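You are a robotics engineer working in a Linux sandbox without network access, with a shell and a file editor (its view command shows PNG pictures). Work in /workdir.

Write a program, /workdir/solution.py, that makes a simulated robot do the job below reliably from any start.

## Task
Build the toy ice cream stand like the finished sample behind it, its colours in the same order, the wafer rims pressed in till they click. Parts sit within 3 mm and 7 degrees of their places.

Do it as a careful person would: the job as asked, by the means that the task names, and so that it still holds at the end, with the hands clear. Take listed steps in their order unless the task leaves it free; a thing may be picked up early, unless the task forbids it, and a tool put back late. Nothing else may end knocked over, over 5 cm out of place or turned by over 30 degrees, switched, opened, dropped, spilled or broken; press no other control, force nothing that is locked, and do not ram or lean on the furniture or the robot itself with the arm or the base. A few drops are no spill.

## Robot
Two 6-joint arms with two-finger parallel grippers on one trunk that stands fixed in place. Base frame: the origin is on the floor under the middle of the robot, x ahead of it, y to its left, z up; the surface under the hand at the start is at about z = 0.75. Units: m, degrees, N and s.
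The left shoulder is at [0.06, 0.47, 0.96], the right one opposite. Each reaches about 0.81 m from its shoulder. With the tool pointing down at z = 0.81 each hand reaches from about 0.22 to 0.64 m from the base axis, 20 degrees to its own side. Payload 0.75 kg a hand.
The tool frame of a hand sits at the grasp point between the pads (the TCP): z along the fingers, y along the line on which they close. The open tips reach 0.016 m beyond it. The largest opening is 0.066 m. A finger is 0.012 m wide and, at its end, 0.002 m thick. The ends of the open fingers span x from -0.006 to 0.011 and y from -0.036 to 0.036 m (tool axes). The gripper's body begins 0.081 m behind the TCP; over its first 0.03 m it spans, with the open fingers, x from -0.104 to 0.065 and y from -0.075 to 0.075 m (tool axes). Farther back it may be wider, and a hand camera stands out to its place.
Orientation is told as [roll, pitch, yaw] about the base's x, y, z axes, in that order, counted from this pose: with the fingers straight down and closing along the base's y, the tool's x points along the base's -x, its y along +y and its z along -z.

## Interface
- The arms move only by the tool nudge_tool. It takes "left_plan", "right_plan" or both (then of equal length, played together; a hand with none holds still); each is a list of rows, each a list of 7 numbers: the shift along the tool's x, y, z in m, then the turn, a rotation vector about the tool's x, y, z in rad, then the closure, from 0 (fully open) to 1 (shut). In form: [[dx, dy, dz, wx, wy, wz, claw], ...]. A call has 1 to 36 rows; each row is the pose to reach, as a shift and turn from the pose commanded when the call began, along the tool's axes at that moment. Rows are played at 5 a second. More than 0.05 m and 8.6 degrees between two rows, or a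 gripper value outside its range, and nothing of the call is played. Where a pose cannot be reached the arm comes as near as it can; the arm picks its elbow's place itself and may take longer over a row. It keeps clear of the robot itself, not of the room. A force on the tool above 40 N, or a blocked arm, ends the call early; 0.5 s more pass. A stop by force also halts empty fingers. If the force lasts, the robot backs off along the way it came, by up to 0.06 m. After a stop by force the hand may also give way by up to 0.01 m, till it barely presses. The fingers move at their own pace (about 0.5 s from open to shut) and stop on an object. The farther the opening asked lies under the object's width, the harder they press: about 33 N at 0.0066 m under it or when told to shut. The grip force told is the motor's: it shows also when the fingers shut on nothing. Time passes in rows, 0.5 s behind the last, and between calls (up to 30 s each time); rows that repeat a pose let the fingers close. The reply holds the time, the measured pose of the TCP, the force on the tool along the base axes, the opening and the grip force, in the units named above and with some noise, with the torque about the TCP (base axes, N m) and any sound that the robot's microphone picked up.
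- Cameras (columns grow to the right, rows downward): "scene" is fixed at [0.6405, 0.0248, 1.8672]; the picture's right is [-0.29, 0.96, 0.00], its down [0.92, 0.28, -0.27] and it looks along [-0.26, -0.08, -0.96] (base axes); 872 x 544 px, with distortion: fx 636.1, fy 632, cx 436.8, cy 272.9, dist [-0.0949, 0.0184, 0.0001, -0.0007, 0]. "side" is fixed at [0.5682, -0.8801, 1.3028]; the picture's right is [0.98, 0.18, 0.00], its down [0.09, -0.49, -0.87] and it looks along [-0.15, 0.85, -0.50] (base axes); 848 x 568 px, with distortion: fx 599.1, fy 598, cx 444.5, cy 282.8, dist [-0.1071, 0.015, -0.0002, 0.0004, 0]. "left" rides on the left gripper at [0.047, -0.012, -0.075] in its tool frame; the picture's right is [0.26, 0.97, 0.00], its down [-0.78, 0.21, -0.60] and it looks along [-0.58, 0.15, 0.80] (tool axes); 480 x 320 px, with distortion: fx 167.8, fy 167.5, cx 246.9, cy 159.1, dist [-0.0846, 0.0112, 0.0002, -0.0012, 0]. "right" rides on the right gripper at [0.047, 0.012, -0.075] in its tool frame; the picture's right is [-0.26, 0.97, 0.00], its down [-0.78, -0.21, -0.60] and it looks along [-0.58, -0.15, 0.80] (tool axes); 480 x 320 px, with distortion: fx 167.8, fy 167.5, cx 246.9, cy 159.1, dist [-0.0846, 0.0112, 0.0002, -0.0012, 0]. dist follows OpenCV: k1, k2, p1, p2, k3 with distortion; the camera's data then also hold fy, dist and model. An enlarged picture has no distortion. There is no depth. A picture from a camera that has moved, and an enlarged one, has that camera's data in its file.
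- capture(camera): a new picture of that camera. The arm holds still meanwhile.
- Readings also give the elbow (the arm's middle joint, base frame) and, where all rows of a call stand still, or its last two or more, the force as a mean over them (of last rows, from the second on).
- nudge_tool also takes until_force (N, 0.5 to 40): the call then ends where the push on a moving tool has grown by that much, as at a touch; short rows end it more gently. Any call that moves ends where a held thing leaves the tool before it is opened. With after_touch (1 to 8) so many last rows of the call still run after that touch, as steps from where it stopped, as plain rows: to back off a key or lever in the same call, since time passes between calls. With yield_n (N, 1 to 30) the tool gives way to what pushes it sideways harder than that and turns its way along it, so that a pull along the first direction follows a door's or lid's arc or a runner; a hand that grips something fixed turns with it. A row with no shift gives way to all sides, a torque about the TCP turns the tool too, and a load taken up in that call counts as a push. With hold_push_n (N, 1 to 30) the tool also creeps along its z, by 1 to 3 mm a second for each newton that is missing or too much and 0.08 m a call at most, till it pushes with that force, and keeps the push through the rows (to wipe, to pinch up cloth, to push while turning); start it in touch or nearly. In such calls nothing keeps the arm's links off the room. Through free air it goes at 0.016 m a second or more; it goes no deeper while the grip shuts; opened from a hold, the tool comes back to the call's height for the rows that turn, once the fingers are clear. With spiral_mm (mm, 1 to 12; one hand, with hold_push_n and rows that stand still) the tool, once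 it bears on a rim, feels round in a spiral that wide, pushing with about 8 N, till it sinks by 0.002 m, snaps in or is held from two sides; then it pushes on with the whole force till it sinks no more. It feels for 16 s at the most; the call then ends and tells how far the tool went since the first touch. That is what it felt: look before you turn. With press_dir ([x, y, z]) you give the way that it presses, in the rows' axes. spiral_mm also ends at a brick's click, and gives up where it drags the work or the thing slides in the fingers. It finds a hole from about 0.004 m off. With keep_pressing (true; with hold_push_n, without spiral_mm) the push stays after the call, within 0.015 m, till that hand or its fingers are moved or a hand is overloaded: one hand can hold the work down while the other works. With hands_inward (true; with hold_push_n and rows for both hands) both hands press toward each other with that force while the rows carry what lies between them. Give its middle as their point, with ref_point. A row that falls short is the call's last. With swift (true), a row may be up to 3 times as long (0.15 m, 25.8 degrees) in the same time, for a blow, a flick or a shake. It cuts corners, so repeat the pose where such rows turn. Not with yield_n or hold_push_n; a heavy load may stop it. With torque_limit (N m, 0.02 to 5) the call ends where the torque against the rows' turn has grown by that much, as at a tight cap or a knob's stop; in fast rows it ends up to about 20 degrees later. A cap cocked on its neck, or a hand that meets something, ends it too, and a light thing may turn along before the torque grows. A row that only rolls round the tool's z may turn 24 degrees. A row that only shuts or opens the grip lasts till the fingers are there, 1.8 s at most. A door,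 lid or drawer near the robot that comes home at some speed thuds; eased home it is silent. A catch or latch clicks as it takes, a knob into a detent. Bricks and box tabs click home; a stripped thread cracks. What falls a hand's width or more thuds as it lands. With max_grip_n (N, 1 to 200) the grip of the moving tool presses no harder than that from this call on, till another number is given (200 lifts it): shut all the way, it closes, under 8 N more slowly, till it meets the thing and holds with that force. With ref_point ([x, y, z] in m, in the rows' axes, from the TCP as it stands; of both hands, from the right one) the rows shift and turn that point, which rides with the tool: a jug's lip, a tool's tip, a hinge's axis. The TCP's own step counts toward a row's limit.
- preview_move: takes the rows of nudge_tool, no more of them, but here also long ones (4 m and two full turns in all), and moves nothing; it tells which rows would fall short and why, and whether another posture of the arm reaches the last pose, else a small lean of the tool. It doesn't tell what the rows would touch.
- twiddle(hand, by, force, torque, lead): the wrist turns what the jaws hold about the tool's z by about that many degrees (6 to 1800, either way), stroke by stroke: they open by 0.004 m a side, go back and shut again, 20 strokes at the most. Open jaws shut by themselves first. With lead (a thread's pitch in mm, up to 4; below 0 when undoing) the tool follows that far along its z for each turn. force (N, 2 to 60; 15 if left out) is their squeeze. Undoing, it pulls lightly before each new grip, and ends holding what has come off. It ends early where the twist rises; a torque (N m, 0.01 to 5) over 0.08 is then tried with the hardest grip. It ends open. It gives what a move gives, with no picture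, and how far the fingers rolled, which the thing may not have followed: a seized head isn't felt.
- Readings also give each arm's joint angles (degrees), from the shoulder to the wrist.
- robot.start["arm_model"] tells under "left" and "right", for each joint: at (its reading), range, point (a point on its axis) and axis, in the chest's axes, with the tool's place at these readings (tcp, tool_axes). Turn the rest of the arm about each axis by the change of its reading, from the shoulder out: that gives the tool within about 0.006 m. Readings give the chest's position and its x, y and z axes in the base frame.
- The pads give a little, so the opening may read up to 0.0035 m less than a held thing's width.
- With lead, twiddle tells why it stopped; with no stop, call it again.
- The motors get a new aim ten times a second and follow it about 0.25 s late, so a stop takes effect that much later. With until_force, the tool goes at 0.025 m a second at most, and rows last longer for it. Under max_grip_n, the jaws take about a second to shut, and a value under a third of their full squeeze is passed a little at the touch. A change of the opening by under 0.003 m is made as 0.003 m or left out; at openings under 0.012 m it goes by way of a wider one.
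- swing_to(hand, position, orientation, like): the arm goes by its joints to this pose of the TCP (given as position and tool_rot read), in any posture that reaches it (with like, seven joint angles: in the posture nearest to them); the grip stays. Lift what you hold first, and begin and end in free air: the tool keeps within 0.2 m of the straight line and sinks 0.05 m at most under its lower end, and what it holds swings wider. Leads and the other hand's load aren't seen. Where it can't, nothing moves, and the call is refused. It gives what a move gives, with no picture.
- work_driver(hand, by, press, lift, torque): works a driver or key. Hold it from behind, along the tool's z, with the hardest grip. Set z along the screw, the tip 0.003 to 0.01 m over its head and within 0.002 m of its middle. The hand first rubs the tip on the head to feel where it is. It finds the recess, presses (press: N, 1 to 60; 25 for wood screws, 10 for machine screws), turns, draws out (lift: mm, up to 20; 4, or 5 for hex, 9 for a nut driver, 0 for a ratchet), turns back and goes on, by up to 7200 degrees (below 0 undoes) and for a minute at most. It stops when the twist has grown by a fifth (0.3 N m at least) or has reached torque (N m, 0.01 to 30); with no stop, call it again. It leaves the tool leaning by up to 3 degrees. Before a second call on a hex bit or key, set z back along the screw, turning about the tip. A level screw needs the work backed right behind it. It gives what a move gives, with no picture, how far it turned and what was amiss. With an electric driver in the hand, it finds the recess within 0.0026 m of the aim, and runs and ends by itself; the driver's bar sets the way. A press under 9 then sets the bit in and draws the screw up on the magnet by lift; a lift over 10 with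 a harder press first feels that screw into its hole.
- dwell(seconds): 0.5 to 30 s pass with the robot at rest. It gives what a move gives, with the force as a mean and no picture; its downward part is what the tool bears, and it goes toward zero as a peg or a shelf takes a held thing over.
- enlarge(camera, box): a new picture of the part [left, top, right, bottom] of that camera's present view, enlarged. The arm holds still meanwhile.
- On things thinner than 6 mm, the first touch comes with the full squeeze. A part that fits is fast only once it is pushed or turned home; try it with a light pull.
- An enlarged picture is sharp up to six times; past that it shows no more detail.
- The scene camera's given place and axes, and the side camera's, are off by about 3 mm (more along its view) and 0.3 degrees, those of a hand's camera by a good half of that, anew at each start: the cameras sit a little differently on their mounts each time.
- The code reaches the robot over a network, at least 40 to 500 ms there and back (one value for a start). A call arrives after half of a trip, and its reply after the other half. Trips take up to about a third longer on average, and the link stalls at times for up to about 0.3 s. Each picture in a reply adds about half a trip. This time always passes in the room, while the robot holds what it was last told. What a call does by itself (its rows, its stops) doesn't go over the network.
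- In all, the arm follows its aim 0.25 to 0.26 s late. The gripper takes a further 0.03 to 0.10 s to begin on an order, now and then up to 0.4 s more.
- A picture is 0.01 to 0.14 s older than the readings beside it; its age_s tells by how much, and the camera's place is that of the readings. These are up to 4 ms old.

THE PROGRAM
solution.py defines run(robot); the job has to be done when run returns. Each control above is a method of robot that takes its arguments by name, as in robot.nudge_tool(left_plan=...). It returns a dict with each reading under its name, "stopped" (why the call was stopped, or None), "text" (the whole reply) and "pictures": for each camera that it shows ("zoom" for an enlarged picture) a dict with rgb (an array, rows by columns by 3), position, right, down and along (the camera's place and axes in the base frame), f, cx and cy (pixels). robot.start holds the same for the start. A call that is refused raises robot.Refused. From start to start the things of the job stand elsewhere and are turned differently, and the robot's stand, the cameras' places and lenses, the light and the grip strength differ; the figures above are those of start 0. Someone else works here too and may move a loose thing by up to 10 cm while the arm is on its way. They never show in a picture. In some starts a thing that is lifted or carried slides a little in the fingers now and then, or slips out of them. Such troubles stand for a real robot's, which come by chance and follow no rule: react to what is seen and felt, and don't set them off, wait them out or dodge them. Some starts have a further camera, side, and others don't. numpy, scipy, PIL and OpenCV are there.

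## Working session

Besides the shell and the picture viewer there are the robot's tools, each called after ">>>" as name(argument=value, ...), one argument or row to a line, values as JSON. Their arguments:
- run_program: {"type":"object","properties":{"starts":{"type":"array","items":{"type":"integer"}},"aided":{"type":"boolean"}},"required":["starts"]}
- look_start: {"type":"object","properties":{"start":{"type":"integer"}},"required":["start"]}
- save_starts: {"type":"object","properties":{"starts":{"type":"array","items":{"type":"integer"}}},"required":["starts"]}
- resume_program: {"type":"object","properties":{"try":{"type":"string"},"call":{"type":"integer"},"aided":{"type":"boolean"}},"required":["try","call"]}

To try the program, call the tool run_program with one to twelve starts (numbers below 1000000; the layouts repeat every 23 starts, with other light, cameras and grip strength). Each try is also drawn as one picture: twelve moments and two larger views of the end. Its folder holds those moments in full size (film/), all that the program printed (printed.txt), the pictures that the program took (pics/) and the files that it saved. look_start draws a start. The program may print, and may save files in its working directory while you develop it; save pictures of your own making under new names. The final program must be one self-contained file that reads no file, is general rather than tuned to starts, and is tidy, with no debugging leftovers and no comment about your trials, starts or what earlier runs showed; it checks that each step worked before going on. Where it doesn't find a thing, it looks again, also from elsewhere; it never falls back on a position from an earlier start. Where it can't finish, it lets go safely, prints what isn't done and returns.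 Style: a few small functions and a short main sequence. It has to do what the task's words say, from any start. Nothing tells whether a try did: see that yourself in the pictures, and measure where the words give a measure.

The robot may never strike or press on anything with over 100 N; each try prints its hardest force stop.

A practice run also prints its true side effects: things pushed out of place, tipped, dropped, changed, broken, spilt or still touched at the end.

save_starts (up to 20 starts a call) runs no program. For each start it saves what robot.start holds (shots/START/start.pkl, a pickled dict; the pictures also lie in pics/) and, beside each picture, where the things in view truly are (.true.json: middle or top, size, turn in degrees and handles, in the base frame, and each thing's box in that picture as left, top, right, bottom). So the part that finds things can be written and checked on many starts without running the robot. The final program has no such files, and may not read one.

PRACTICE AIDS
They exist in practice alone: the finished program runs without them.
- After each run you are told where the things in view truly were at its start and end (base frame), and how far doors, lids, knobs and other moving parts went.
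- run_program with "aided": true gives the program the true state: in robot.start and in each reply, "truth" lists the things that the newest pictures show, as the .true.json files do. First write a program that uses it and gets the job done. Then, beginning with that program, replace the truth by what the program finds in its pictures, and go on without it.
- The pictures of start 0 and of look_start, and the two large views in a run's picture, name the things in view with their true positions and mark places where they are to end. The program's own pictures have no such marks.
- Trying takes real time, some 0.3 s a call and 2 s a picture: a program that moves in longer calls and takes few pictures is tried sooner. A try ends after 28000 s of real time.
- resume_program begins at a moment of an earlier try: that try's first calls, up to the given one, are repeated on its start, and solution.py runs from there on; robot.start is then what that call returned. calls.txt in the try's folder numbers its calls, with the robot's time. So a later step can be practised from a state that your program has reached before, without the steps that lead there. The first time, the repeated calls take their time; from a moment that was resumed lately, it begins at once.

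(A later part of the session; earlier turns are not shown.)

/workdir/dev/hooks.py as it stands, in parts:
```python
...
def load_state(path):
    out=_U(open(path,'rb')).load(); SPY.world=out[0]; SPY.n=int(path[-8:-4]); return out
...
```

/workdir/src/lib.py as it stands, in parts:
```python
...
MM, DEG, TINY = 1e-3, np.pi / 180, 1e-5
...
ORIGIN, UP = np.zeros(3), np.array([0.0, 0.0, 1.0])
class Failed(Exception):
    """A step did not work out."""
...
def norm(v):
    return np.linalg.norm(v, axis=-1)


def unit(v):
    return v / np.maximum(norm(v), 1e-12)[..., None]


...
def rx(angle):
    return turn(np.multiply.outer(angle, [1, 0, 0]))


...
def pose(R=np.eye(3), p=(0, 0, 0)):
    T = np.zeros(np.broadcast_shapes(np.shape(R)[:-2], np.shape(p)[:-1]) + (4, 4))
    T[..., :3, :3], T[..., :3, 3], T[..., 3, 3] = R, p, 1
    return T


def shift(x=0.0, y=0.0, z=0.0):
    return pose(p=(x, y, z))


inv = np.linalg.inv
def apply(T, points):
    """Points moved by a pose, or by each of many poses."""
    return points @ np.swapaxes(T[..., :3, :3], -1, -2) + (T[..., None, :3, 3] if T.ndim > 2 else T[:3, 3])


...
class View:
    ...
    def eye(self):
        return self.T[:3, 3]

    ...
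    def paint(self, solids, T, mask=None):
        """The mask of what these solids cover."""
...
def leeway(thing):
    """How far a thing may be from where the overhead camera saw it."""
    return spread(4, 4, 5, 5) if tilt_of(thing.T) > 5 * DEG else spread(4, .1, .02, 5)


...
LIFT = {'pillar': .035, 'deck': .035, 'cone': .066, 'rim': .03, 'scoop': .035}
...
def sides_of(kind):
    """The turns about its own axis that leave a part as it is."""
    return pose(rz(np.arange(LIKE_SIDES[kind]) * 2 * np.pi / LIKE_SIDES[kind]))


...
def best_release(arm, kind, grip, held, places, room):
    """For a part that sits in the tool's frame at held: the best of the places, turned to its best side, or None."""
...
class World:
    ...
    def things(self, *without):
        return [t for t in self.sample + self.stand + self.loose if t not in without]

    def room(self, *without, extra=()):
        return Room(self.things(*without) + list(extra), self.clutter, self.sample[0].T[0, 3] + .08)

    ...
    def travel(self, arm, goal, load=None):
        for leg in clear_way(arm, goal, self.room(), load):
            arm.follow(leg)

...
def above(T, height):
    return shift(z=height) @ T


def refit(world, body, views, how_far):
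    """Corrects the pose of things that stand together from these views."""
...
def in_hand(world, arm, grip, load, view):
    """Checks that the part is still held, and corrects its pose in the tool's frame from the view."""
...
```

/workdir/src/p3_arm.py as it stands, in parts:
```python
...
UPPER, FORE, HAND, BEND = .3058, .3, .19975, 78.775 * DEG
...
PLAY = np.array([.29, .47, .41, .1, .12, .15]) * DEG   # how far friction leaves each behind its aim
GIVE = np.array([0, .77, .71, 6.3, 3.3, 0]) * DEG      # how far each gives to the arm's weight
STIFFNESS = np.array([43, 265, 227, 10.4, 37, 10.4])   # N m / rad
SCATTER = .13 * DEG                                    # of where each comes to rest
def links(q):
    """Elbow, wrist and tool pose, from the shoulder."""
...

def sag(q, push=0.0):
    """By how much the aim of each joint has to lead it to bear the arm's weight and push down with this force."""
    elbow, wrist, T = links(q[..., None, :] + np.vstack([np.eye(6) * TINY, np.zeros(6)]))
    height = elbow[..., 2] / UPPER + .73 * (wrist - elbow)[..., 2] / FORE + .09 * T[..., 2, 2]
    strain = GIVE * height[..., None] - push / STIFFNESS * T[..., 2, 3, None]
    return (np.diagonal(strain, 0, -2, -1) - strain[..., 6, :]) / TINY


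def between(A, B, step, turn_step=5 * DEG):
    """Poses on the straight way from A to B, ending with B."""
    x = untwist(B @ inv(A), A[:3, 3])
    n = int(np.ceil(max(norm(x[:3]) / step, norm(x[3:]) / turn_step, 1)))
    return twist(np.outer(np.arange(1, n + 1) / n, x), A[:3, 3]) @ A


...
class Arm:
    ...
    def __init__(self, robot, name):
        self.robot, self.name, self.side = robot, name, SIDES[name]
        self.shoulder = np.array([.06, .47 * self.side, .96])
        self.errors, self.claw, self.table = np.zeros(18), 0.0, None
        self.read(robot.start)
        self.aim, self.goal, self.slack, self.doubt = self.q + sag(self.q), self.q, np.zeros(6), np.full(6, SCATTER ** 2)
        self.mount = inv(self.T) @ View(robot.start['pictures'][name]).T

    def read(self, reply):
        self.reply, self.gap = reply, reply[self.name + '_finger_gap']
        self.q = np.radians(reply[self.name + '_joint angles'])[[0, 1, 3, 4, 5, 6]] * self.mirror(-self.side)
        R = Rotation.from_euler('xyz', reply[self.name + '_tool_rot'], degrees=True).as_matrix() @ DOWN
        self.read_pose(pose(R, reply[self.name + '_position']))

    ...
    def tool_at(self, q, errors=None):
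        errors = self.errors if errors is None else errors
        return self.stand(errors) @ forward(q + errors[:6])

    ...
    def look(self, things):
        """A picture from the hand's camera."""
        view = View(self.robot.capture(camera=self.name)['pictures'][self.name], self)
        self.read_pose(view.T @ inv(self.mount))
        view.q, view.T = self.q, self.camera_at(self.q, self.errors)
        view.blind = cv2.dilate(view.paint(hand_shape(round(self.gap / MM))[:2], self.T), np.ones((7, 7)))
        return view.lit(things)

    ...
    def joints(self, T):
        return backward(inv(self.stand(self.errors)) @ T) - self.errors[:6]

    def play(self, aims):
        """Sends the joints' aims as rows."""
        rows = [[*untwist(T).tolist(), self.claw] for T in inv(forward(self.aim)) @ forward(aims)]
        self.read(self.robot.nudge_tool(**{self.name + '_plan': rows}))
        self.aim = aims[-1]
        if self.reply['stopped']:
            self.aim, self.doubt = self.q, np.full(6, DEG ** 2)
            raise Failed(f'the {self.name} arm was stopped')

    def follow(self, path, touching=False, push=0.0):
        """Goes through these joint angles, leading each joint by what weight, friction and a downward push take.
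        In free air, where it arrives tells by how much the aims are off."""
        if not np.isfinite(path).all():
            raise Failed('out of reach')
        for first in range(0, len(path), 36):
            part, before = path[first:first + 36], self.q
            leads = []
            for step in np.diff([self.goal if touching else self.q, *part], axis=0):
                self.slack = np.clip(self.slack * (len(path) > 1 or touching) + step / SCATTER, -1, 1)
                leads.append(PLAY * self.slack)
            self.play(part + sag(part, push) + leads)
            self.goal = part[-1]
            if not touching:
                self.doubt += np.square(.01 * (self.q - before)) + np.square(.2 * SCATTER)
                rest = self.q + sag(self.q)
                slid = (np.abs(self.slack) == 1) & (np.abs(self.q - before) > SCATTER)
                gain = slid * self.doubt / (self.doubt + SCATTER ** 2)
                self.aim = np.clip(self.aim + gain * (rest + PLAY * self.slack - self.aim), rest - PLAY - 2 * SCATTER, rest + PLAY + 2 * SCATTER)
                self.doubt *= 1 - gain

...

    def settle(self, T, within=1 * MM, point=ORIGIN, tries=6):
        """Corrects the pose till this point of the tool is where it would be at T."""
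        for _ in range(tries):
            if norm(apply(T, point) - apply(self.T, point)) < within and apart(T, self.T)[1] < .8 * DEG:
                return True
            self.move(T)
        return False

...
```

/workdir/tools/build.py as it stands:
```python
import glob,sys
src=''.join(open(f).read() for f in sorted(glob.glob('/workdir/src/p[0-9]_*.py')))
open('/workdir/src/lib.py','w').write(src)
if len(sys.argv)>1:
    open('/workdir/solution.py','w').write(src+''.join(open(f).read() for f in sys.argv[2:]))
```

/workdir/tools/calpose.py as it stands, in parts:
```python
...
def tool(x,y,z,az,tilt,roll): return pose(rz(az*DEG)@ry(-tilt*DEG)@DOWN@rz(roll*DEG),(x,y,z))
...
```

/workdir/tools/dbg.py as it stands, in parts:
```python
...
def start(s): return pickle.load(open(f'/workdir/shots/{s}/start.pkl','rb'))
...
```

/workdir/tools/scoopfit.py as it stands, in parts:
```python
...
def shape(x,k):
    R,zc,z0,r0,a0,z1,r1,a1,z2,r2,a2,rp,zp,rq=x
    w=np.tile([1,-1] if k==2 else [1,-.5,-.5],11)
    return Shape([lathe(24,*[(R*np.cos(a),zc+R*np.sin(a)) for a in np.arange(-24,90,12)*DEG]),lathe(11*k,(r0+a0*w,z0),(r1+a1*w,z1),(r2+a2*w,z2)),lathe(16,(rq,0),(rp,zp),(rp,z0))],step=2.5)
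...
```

View /workdir/start0/pics/000_scene.png

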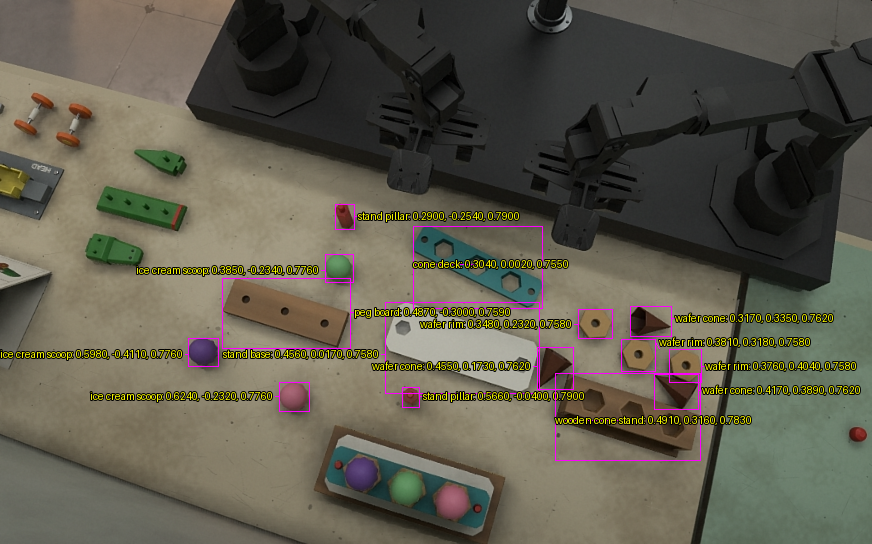

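View /workdir/start0/pics/000_side.png

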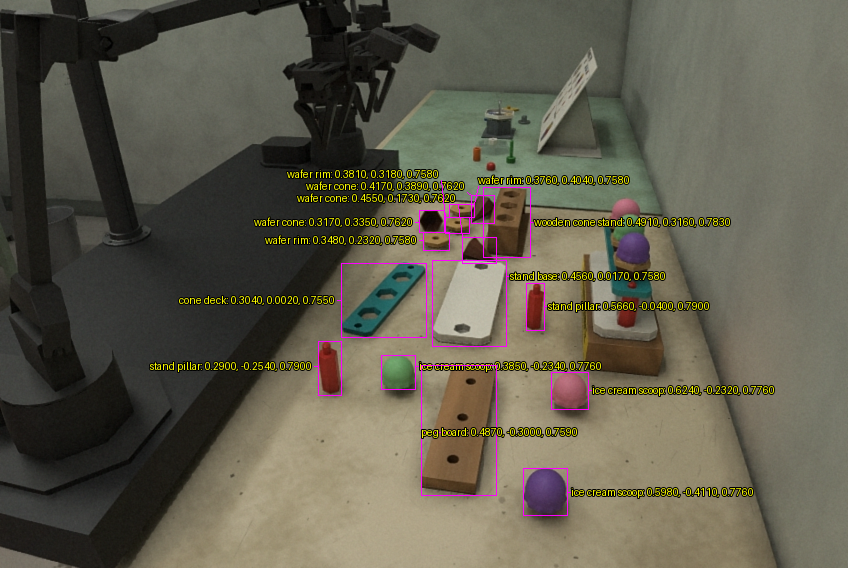

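```bash
cd /workdir && python - <<'E'
import re
p='src/p3_arm.py'; s=open(p).read()
old=s[s.index('def sag('):s.index('def between(')]
new='''def sag(q, force=ORIGIN, point=ORIGIN):
    """By how much the aim of each joint has to lead it to bear the arm's weight and exert the force at this point of the tool."""
    elbow, wrist, T = links(q[..., None, :] + np.vstack([np.eye(6) * TINY, np.zeros(6)]))
    height = elbow[..., 2] / UPPER + .73 * (wrist - elbow)[..., 2] / FORE + .09 * T[..., 2, 2]
    work = (T[..., :3, :3] @ point + T[..., :3, 3]) @ force
    strain = GIVE * height[..., None] + work[..., None] / STIFFNESS
    return (np.diagonal(strain, 0, -2, -1) - strain[..., 6, :]) / TINY


'''
s=s.replace(old,new)
old=s[s.index('    def follow('):s.index('    def settle(')]
new='''    def follow(self, path):
        """Goes through these joint angles in free air, leading each joint by what weight and friction take.
        Where it arrives tells by how much the aims are off."""
        for first in range(0, len(path), 36):
            part, before = path[first:first + 36], self.q
            self.slack *= len(path) > 1
            self.play(part + sag(part) + self.friction(self.q, part))
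            self.goal, self.strain = part[-1], np.zeros(6)
            self.doubt += np.square(.01 * (self.q - before)) + np.square(.2 * SCATTER)
            rest = self.q + sag(self.q)
            slid = (np.abs(self.slack) == 1) & (np.abs(self.q - before) > SCATTER)
            gain = slid * self.doubt / (self.doubt + SCATTER ** 2)
            aim = self.aim + gain * (rest + PLAY * self.slack - self.aim)
            self.aim, self.doubt = np.clip(aim, rest - PLAY - 2 * SCATTER, rest + PLAY + 2 * SCATTER), self.doubt * (1 - gain)

    def friction(self, start, path):
        leads = []
        for step in np.diff([start, *path], axis=0):
            self.slack = np.clip(self.slack + step / SCATTER, -1, 1)
            leads.append(PLAY * self.slack)
        return leads

    def move(self, T, step=.02):
        self.follow(self.joints(between(self.T, T, step)))

    def slide(self, T, force=ORIGIN, point=ORIGIN, step=1.5 * MM):
        """Moves in touch with something: on from the last goal, whether or not the tool has reached that,
        and more and more with this force at this point of the tool."""
        strain = sag(self.joints(T), force, point) - sag(self.joints(T))
        path = self.joints(between(self.tool_at(self.goal), T, step, 1.5 * DEG, np.abs(strain - self.strain).max() / (.4 * DEG))[-36:])
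        self.play(path + sag(path) + self.friction(self.goal, path) + np.linspace(self.strain, strain, len(path) + 1)[1:])
        self.goal, self.strain = path[-1], strain

'''
s=s.replace(old,new)
s=s.replace('''def between(A, B, step, turn_step=5 * DEG):''','''def between(A, B, step, turn_step=5 * DEG, least=1):''')
s=s.replace("norm(x[3:]) / turn_step, 1)))","norm(x[3:]) / turn_step, least, 1)))")
s=s.replace('''        """Sends the joints' aims as rows."""
''','''        """Sends the joints' aims as rows."""
        if not np.isfinite(aims).all():
            raise Failed('out of reach')
''')
s=s.replace("        self.aim, self.goal, self.slack, self.doubt = self.q + sag(self.q), self.q, np.zeros(6), np.full(6, SCATTER ** 2)\n","        self.aim, self.goal, self.doubt = self.q + sag(self.q), self.q, np.full(6, SCATTER ** 2)\n        self.slack, self.strain = np.zeros(6), np.zeros(6)\n")
open(p,'w').write(s)
E
cat > dev/x1.py <<'E'

import glob
def experiment(robot):
    world,arm,grip,load,place=load_state(glob.glob('/workdir/runs/012_start6/put*.pkl')[0])
    arm.goal,arm.slack,arm.doubt,arm.strain=arm.q,np.zeros(6),np.full(6,SCATTER**2),np.zeros(6)
    place = best_release(arm, load.kind, grip, load.T, [place], world.room())
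    world.travel(arm, arm.joints(above(place.T, LIFT[load.kind]) @ inv(load.T)), load)
    rng=np.random.default_rng(1)
    for k in range(36):
        off=rng.normal(size=2)*1.0
        SPY.log=None
        arm.move(above(place.T, LIFT[load.kind]) @ inv(load.T),.006)
        view = arm.look(world.things()); in_hand(world, arm, grip, load, view)
        view.blind |= cv2.dilate(view.paint(load.shape.solids, arm.T @ load.T), np.ones((5, 5)))
        refit(world, world.stand, [view], leeway(place.support))
        out=unit((place.T[:3,3]-arm.shoulder)*[1,1,0])*(1 if k%2==0 else -1)
        side=max(sides_of('pillar'),key=lambda s:(place.T@s)[:3,1]@out); top=shift(off[0]*MM,off[1]*MM)@above(place.T,.012)@side
        ahead=top[:3,1]; foot=load.T[:3,3]
        var=(k//2)%3
        tilt,back,N,F=[(10,5,1.5,1.),(10,5,0,0),(14,5,1,.7)][var]
        P=lambda a,up,tilt=tilt:top@shift(0,(a+12)*MM,up*MM)@pose(rx(-tilt*DEG))@shift(0,-12*MM)@inv(side)@inv(load.T)
        def where(): 
            x=apply(inv(above(place.T,.012)@side),(arm.T@load.T)[:3,3])*1000; return x
        try:
            arm.move(P(-back,4),.006); arm.settle(P(-back,3),1.5*MM,foot,3)
            log=[where()]
            arm.slide(P(-back,-2.5),-UP*N,foot); log.append(where())
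            arm.slide(P(2,-3),ahead*F-UP*N,foot); log.append(where())
            arm.slide(P(1,-6,4),ahead*F-UP*2*N,foot); log.append(where())
            arm.slide(P(0,-13,0),-UP*2*N,foot); log.append(where())
            print('TRY',var,'out' if k%2==0 else 'in ',off,*log,'OK' if log[-1][2]<-9 else 'FAIL')
            here=arm.T
            arm.slide(above(here,.001)); arm.slide(above(here,.02))
        except Failed as e: print('failed',e)
E
python tools/build.py x dev/hooks.py dev/x1.py
```

```text
(no output)
```

>>> resume_program(
  try="012_start6",
  call=80,
  aided=true,
)

```text
start 6: the program ran to its end; ended at 735 s after 391 calls; force stops 0; side effects: ice pillar is still touched; picture: runs/017_start6/film.png
truly, at the start (base frame, m): stand base middle [0.507, 0.05, 0.758], turned -90.0 degrees; cone deck middle [0.304, 0.064, 0.755], turned -79.0 degrees; stand pillar middle [0.356, -0.11, 0.79], turned 100.0 degrees; stand pillar middle [0.289, -0.109, 0.79], turned 167.0 degrees; wafer cone middle [0.423, 0.188, 0.762], turned -65.0 degrees; ice cream scoop middle [0.448, -0.339, 0.776], turned 96.0 degrees; wafer cone middle [0.629, 0.134, 0.762], turned 75.0 degrees; ice cream scoop middle [0.671, -0.165, 0.776], turned 54.0 degrees; wafer cone middle [0.432, 0.07, 0.762], turned -171.0 degrees; ice cream scoop middle [0.425, -0.153, 0.776], turned 109.0 degrees; wafer rim middle [0.329, 0.389, 0.758], turned -104.0 degrees; wafer rim middle [0.332, 0.286, 0.758], turned -88.0 degrees; wafer rim middle [0.427, 0.265, 0.758], turned -70.0 degrees; wooden cone stand middle [0.537, 0.35, 0.783], turned -90.0 degrees; peg board middle [0.537, -0.25, 0.759], turned -90.0 degrees
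truly, at the end (base frame, m): stand base middle [0.474, 0.06, 0.758], turned -74.0 degrees; cone deck middle [0.304, 0.064, 0.755], turned -79.0 degrees; stand pillar middle [0.356, -0.11, 0.79], turned 100.0 degrees; stand pillar middle [0.446, 0.162, 0.815], turned -133.0 degrees; wafer cone middle [0.406, 0.198, 0.762], turned -89.0 degrees; ice cream scoop middle [0.448, -0.339, 0.776], turned 96.0 degrees; wafer cone middle [0.629, 0.134, 0.762], turned 75.0 degrees; ice cream scoop middle [0.671, -0.165, 0.776], turned 54.0 degrees; wafer cone middle [0.41, 0.067, 0.762], turned -170.0 degrees; ice cream scoop middle [0.425, -0.153, 0.776], turned 109.0 degrees; wafer rim middle [0.329, 0.389, 0.758], turned -104.0 degrees; wafer rim middle [0.332, 0.286, 0.758], turned -88.0 degrees; wafer rim middle [0.427, 0.265, 0.758], turned -70.0 degrees; wooden cone stand middle [0.537, 0.35, 0.783], turned -90.0 degrees; crocodile tail middle [0.324, -0.6, 0.77], turned -94.0 degrees; approved sample middle [0.752, 0.05, 0.846], turned -90.0 degrees
2.8 -11.7] OK
   #370 in_hand gap 23.0/23.8 [-0. -0.  0.][ 0.  -0.1  0.1] share 0.95
   #370 refit base [-2.7  1.8  0. ][-0.  -0.   1.2] share 0.76
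TRY 1 out [ 0.7 -0.5] [-1.3 -4.2  5.5] [-1.1 -4.7  0.5] [-1.   1.2 -0.3] [-0.6  1.9 -6.3] [ -0.7   2.3 -11.9] OK
   #380 in_hand gap 23.0/23.8 [ 0.1 -0.1 -0.1][-0.1 -0.1  0.2] share 0.98
   #380 refit base [ 1.1 -2.2  0. ][-0.  -0.  -0.2] share 0.82
TRY 1 in  [ 0.9 -1.1] [-0.2 -6.   5. ] [-0.6 -6.9  1.7] [ 0.5 -1.1  0.6] [ 1.6 -1.7 -1.2] [  1.6  -1.  -11.2] OK
   #389 in_hand gap 23.0/23.8 [-0. -0.  0.][-0.1  0.6 -0.1] share 0.95
   #389 refit base [ 0.1  0.  -0. ][-0.  0. -0.] share 0.81
TRY 2 out [ 0.9 -0. ] [ 0.3 -4.1  6.3] [ 0.5 -3.8  0.6] [-0.7  1.2 -0.6] [-0.4  2.6 -9.3] [  0.2   2.5 -11.5] OK
   #400 in_hand gap 23.0/23.8 [ 0.1 -0.  -0.2][-0.  -0.1 -0.1] share 0.98
   #400 refit base [ 0.8 -2.4 -0. ][0.  0.  0.1] share 0.79
TRY 2 in  [-1.2 -0.3] [-1.6 -3.8  5.2] [-0.8 -3.7  1.8] [1.4 2.5 0.5] [ 0.5  4.  -5.7] [ -0.1   3.4 -11.6] OK
   #410 in_hand gap 23.0/23.8 [-0.3  0.   0.3][-0.   0.1  0.1] share 0.98
   #410 refit base [-2.8  3.4  0. ][-0.  -0.   1.1] share 0.75
TRY 0 out [0.1 0.3] [-0.5 -4.6  6.4] [ 0.  -4.6  0.7] [-1.2  0.3 -1.6] [-0.   0.2 -9.1] [ -0.2   0.6 -11.7] OK
   #420 in_hand gap 23.0/23.8 [ 0.1 -0.  -0.2][-0.   0.  -0.1] share 0.97
   #420 refit base [-0.1 -0.9 -0. ][-0.   0.   0.2] share 0.75
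TRY 0 in  [-1.  -1.1] [-0.6 -4.7  4.8] [-2.  -7.1  1. ] [-0.2 -1.   1.3] [ 0.4  1.  -5.8] [ -0.5   1.1 -11.4] OK
   #431 in_hand gap 23.0/23.8 [-0.1  0.   0.2][0. 0. 0.] share 0.93
   #431 refit base [-1.2  0.7  0. ][-0.  -0.   0.5] share 0.78
TRY 1 out [ 0.2 -0.5] [ 0.4 -3.5  5.9] [-0.8 -4.4  0.6] [-0.9  1.2  0.7] [-1.   0.1 -7.9] [ -1.4   0.7 -11.9] OK
   #442 in_hand gap 23.0/23.8 [-0.  0. -0.][ 0.  -0.   0.1] share 0.97
   #442 refit base [-0.  -0.1 -0. ][-0.  0.  0.] share 0.78
TRY 1 in  [0.2 0.8] [ 1.1 -5.3  6.1] [ 2.2 -5.3  2.8] [0.6 0.6 1. ] [ 1.  -0.4 -2. ] [  0.6  -0.1 -11.1] OK
   #453 in_hand gap 23.0/23.8 [ 0. -0. -0.][-0.  -0.1 -0.1] share 0.97
   #453 refit base [-1.4  0.8 -0. ][0.  0.  0.5] share 0.78
TRY 2 out [-1.6  0.3] [ 0.6 -6.9  6.4] [ 2.  -4.9  1.5] [0.6 0.4 1.1] [ 2.2  0.8 -8.2] [  1.9   0.9 -11.5] OK
   #464 in_hand gap 23.0/23.8 [ 0.  -0.  -0.1][-0.1 -0.1 -0.2] share 0.95
   #464 refit base [-0.4 -2.7  0. ][-0.  -0.   0.5] share 0.79
TRY 2 in  [ 1.2 -0.3] [ 0.3 -5.5  5.7] [ 0.7 -6.2  1.8] [1.7 0.2 0.2] [ 0.5  2.4 -4.5] [  0.8   1.9 -11.4] OK
END calls 471 clock 735.1 cpu 6
```

```bash
cd /workdir && grep -E "TRY|failed" runs/017_start6/printed.txt | sort -s -k2,3 | awk '{print}' | cut -c1-150
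```

```text
TRY 0 in  [ 0.3 -1.3] [-0.6 -6.3  6.1] [-0.6 -6.   2.1] [0.6 1.4 0. ] [ 0.6  2.6 -4.4] [  0.6   2.  -11.8] OK
TRY 0 in  [-0.5  0.6] [-1.8 -4.3  3.9] [ 1.2 -3.3  0.3] [ 0.3  3.  -2.5] [ 0.4  5.7 -6.6] [  0.6   4.7 -11.7] OK
TRY 0 in  [-0.2 -0.4] [-1.1 -6.   4.2] [-1.2 -3.7  0.4] [-0.2  2.8 -2.6] [-0.   4.5 -7.1] [  0.1   4.1 -11.9] OK
TRY 0 in  [0.2 0.1] [ 1.  -4.4  4. ] [ 0.2 -3.9  0.3] [ 0.2  1.7 -1.6] [ 0.2  3.5 -7.1] [  0.2   2.9 -11.9] OK
TRY 0 in  [ 0.3 -0.8] [-0.2 -4.5  4.1] [-0.4 -6.5  0.8] [-0.1  1.1 -2.1] [-0.3  3.1 -7.4] [ -0.6   2.8 -11.7] OK
TRY 0 in  [-1.  -1.1] [-0.6 -4.7  4.8] [-2.  -7.1  1. ] [-0.2 -1.   1.3] [ 0.4  1.  -5.8] [ -0.5   1.1 -11.4] OK
TRY 0 out [0.3 0.8] [ 0.5 -4.7  5.4] [ 0.2 -3.5  0.2] [-2.2  1.1 -0.2] [  0.5   2.  -10.9] [  0.8   1.9 -11.9] OK
TRY 0 out [-0.7 -0.2] [-0.4 -5.1  5. ] [ 0.4 -3.9  0.8] [-0.6  0.3 -0.3] [  2.    0.6 -10.6] [  2.    0.9 -11.7] OK
TRY 0 out [-2.7 -1.9] [ 2.4 -5.4  5.7] [ 2.5 -4.2  1. ] [-0.5  1.9  1.4] [-0.   0.2 -6.4] [  0.9  -0.4 -11.7] OK
TRY 0 out [-0.5 -1.6] [ 0.4 -3.6  5.9] [ 0.8 -3.1  0.5] [-0.9  0.3 -2.3] [  0.2   1.4 -10.7] [  0.1   1.8 -11.8] OK
TRY 0 out [0.6 0.9] [-0.3 -4.4  5.9] [-0.5 -3.4  0.5] [-1.   0.3 -1.7] [ -0.6   0.4 -10.2] [ -0.8   0.4 -11.9] OK
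TRY 0 out [0.1 0.3] [-0.5 -4.6  6.4] [ 0.  -4.6  0.7] [-1.2  0.3 -1.6] [-0.   0.2 -9.1] [ -0.2   0.6 -11.7] OK
TRY 1 in  [-0.5  0.6] [ 0.8 -3.5  3.9] [-0.9 -4.4  1.1] [1.6 0.8 1. ] [ 1.7 -0.1 -1.4] [ 1.8  0.2 -9.7] OK
TRY 1 in  [-0.8 -0.3] [-1.5 -4.1  4.2] [-0.3 -5.4  2.7] [0.9 0.5 1.2] [ 1.4  0.4 -0.5] [ 1.6 -0.6 -8.9] FAIL
TRY 1 in  [ 2.1 -1.1] [ 0.6 -7.1  4.3] [ 3.6 -7.2  1.8] [ 0.7 -1.8 -0.1] [ 1.8 -1.5 -1.3] [  2.9  -2.8 -10.7] OK
TRY 1 in  [-0.1 -0.9] [-0.2 -6.1  4.7] [ 0.2 -5.7  1.6] [ 0.9 -0.6 -0.4] [ 0.9 -0.5 -3.8] [  1.1  -0.7 -11.7] OK
TRY 1 in  [ 0.9 -1.1] [-0.2 -6.   5. ] [-0.6 -6.9  1.7] [ 0.5 -1.1  0.6] [ 1.6 -1.7 -1.2] [  1.6  -1.  -11.2] OK
TRY 1 in  [0.2 0.8] [ 1.1 -5.3  6.1] [ 2.2 -5.3  2.8] [0.6 0.6 1. ] [ 1.  -0.4 -2. ] [  0.6  -0.1 -11.1] OK
TRY 1 out [0.9 0.4] [-1.3 -5.   4.6] [-1.3 -4.3  0.1] [-1.9  0.4 -0.7] [-1.4  0.5 -9.4] [ -1.7   1.1 -11.7] OK
TRY 1 out [ 0.  -0.3] [-0.2 -3.5  4.8] [ 0.6 -5.   0.7] [-1.4  0.5  0.3] [-1.2 -0.3 -9.4] [ -1.2   0.  -11.7] OK
TRY 1 out [0.2 0.2] [-0.3 -5.1  5.8] [-0.7 -3.4  1. ] [-1.5  0.6 -0.1] [-1.3  0.9 -8. ] [ -1.5   1.1 -12. ] OK
TRY 1 out [-1.2 -0.7] [ 1.2 -4.4  5.5] [ 0.4 -5.4  0.8] [-1.   0.6  0.1] [-1.3  0.3 -8.8] [ -0.8   0.4 -11.7] OK
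TRY 1 out [ 0.7 -0.5] [-1.3 -4.2  5.5] [-1.1 -4.7  0.5] [-1.   1.2 -0.3] [-0.6  1.9 -6.3] [ -0.7   2.3 -11.9] OK
TRY 1 out [ 0.2 -0.5] [ 0.4 -3.5  5.9] [-0.8 -4.4  0.6] [-0.9  1.2  0.7] [-1.   0.1 -7.9] [ -1.4   0.7 -11.9] OK
TRY 2 in  [0.  0.5] [ 0.1 -4.   4.5] [ 1.5 -2.3  1.5] [0.7 2.1 1.5] [ 0.9  1.8 -2.3] [  0.6   1.9 -11.1] OK
TRY 2 in  [1.3 1. ] [ 1.4 -4.9  5.3] [ 2.2 -4.3  0.3] [ 0.   2.5 -0.8] [ 0.5  4.3 -5.7] [  0.8   3.7 -11.8] OK
TRY 2 in  [0.6 0.7] [ 1.  -4.8  6.3] [ 2.  -5.3  1.5] [0.9 0.7 0.4] [ 1.   2.3 -4.7] [  0.7   2.  -11.5] OK
TRY 2 in  [ 0.  -0.5] [-0.8 -4.   5.2] [ 0.2 -5.6  1.1] [ 1.   1.3 -0.3] [ 0.8  2.6 -5.5] [  0.6   2.2 -11.9] OK
TRY 2 in  [-1.2 -0.3] [-1.6 -3.8  5.2] [-0.8 -3.7  1.8] [1.4 2.5 0.5] [ 0.5  4.  -5.7] [ -0.1   3.4 -11.6] OK
TRY 2 in  [ 1.2 -0.3] [ 0.3 -5.5  5.7] [ 0.7 -6.2  1.8] [1.7 0.2 0.2] [ 0.5  2.4 -4.5] [  0.8   1.9 -11.4] OK
TRY 2 out [0.4 0.3] [-0.2 -6.3  6.5] [-0.2 -4.8  0.5] [-1.2  0.8 -0.1] [  0.2   0.9 -11. ] [  0.2   1.1 -11.6] OK
TRY 2 out [ 0.  -0.3] [-0.8 -4.   5.3] [ 0.7 -6.   1.2] [-1.3  0.8 -0.6] [  0.5   1.3 -10.6] [  0.5   1.2 -11.8] OK
TRY 2 out [-0.4  2. ] [-0.8 -7.3  6.1] [-0.6 -4.2  1.3] [-1.2  0.2  0.7] [-0.4 -0.1 -8.2] [ -0.2   0.  -11.8] OK
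TRY 2 out [-0.1  0.1] [-0.1 -4.3  7. ] [-0.1 -3.5  0.8] [-1.  -0.  -1.2] [-0.1  0.7 -9.2] [  0.2   0.7 -11.7] OK
TRY 2 out [ 0.9 -0. ] [ 0.3 -4.1  6.3] [ 0.5 -3.8  0.6] [-0.7  1.2 -0.6] [-0.4  2.6 -9.3] [  0.2   2.5 -11.5] OK
TRY 2 out [-1.6  0.3] [ 0.6 -6.9  6.4] [ 2.  -4.9  1.5] [0.6 0.4 1.1] [ 2.2  0.8 -8.2] [  1.9   0.9 -11.5] OK
```

```bash
cd /workdir; grep -rhi -E "sound|heard|click|thud" runs/*/printed.txt runs/*/calls.txt | cut -c1-300 | sort | uniq -c | sort -rn | head; python -c "
import pickle; d=pickle.load(open('shots/0/start.pkl','rb')); print(d.keys()); import json; print(json.load(open('shots/0/pics/000_scene.true.json'))if 0 else '')"; ls shots/0 shots/0/pics; tail -5 runs/017_start6/calls.txt | cut -c1-300; cat tools/fake.py tools/t_plan.py
```

```text
dict_keys(['stopped', 'text', 'clock', 'left_position', 'left_tool_rot', 'left_contact_force', 'left_wrist_torque', 'left_finger_gap', 'left_grip_force', 'left_joint angles', 'left_elbow', 'right_position', 'right_tool_rot', 'right_contact_force', 'right_wrist_torque', 'right_finger_gap', 'right_grip_force', 'right_joint angles', 'right_elbow', 'chest position', 'chest axes', 'pictures', 'arm_model'])

shots/0:
pics
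start.pkl

shots/0/pics:
000_left.json
000_left.png
000_left.true.json
000_right.json
000_right.png
000_right.true.json
000_scene.json
000_scene.png
000_scene.true.json
000_side.json
000_side.png
000_side.true.json
467 726.0 s nudge_tool
468 728.5 s nudge_tool
469 730.6 s nudge_tool
470 731.8 s nudge_tool
471 735.1 s nudge_tool
import sys; sys.path[:0]=['/workdir/tools']
from dbg import *
class Fake:
    def __init__(s,n):
        s.d=pickle.load(open(f'/workdir/runs/010_start{n}/data.pkl','rb')); s.start=s.d['start']; s.n=0
    def capture(s,camera): return {'pictures':{'scene':s.d['scene']}}
    def enlarge(s,camera,box):
        s.n+=1
        p=s.d['scene']; v=View(p); W,H=v.size
        c=cv2.undistortPoints(((np.reshape(box,(2,1,2))-v.centre)/v.focal).astype(float),np.eye(3),v.dist)[:,0]
        f=min(W/abs(c[1,0]-c[0,0]),H/abs(c[1,1]-c[0,1])); m=c.mean(0); cx,cy=W/2-m[0]*f,H/2-m[1]*f
        X,Y=np.meshgrid((np.arange(W)-cx)/f,(np.arange(H)-cy)/f); P=apply(v.T,np.stack([X,Y,np.ones_like(X)],-1))
        out=cv2.remap(p['rgb'],v.project(P).astype(np.float32),None,cv2.INTER_CUBIC)
        for t in s.d['tiles']:
            u=np.stack([X*t['f']+t['cx'],Y*t['f']+t['cy']],-1).astype(np.float32); ok=((u>1)&(u<np.array(t['rgb'].shape[1::-1])-2)).all(-1)
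            if ok.any(): out[ok]=cv2.remap(t['rgb'],u,None,cv2.INTER_CUBIC)[ok]
        return {'pictures':{'zoom':dict(rgb=out,position=p['position'],right=p['right'],down=p['down'],along=p['along'],f=f,cx=cx,cy=cy)}}
if __name__=='__main__':
    ims=[]
    for n in range(46,58):
        r=Fake(n); v=View(r.d['scene']); 
        out=[(t['name'],t['centre']) for t in truth(n-46) if not v.shows(v.project(np.array(t['centre'])),15) and abs(t['centre'][1])<.62 and 'croc' not in t['name']]
        print(n,v.eye,int(v.focal[0]),len(r.d['tiles']),out)
        print('   ',*[np.round(norm(np.array(x)[:3])*1000,1) for x in r.d['settle'][5]],'|',*[np.round(norm(np.array(x)[:3])*1000,1) for x in r.d['settle'][13]])
    for n,c in ((51,(.377,-.247)),(55,(.602,-.269)),(55,(.369,-.328)),(46,(.624,-.232)),(51,(.541,.199)),(57,(.641,.03))):
        r=Fake(n); v=View(r.d['scene']); p=v.project(np.array([*c,.776])); w=.055*v.scale(np.array([*c,.776]))
        ims.append(r.enlarge('scene',[*(p-[w*1.6,w]),*(p+[w*1.6,w])])['pictures']['zoom']['rgb'][:,164:-164,::-1])
    mont(ims,3,'v/a.png',.75)
import sys; sys.path[:0]=['/workdir/tools']
from t_cal import *
def one(n):
    r=F2(n); k,e,E=pickle.load(open(f'v/cal{n}.pkl','rb')); known=[Thing(*x) for x in k]; arms=[Arm(r,h) for h in SIDES]
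    for a,x in zip(arms,E): a.errors=x
    base=known[14]; B=base.T if base.T[1,0]<0 else base.T@pose(rz(np.pi)); out=[str(n)]; t0=time.time()
    for kind,slots in (('pillar',(-1,1)),('deck',(0,)),('cone',(-1,0,1)),('rim',(-1,0,1)),('scoop',(-1,0,1))):
        for slot in slots:
            loose=[t for t in known[15:] if t.kind==kind and not hasattr(t,'done') and (kind!='scoop' or t.colour==FLAVOURS[slot+1])]
            goal=B@place_of(kind,slot)
            res=[(route(arms,t,[goal],[],Room([o for o in known if o is not t],np.zeros((0,3)),known[0].T[0,3]+.08),0),t) for t in loose]
            (c,m),t=min(res,key=lambda x:x[0][0])
            if m:
                a,g,T,_=m; lean=np.arctan2(-g.G[:2,2]@(rz(np.pi/2)@g.G[:3,1])[:2],-g.G[2,2])/DEG
                out.append('%s%d:%s%.0f(%.0f,%.0f)'%(kind[:2],slot,a.name[0],c-8,lean,np.arccos(-T[2,2])/DEG))
            else: out.append('%s%d:--'%(kind[:2],slot))
            t.T=goal; t.done=1
    return ' '.join(out)+' %.0fs'%(time.time()-t0)
if __name__=='__main__':
    from multiprocessing import Pool
    print({k:len(grips_of(k)) for k in GRIPS})
    for x in Pool(2).imap(one,[int(a) for a in sys.argv[1:]] or range(46,58)): print(x)
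```

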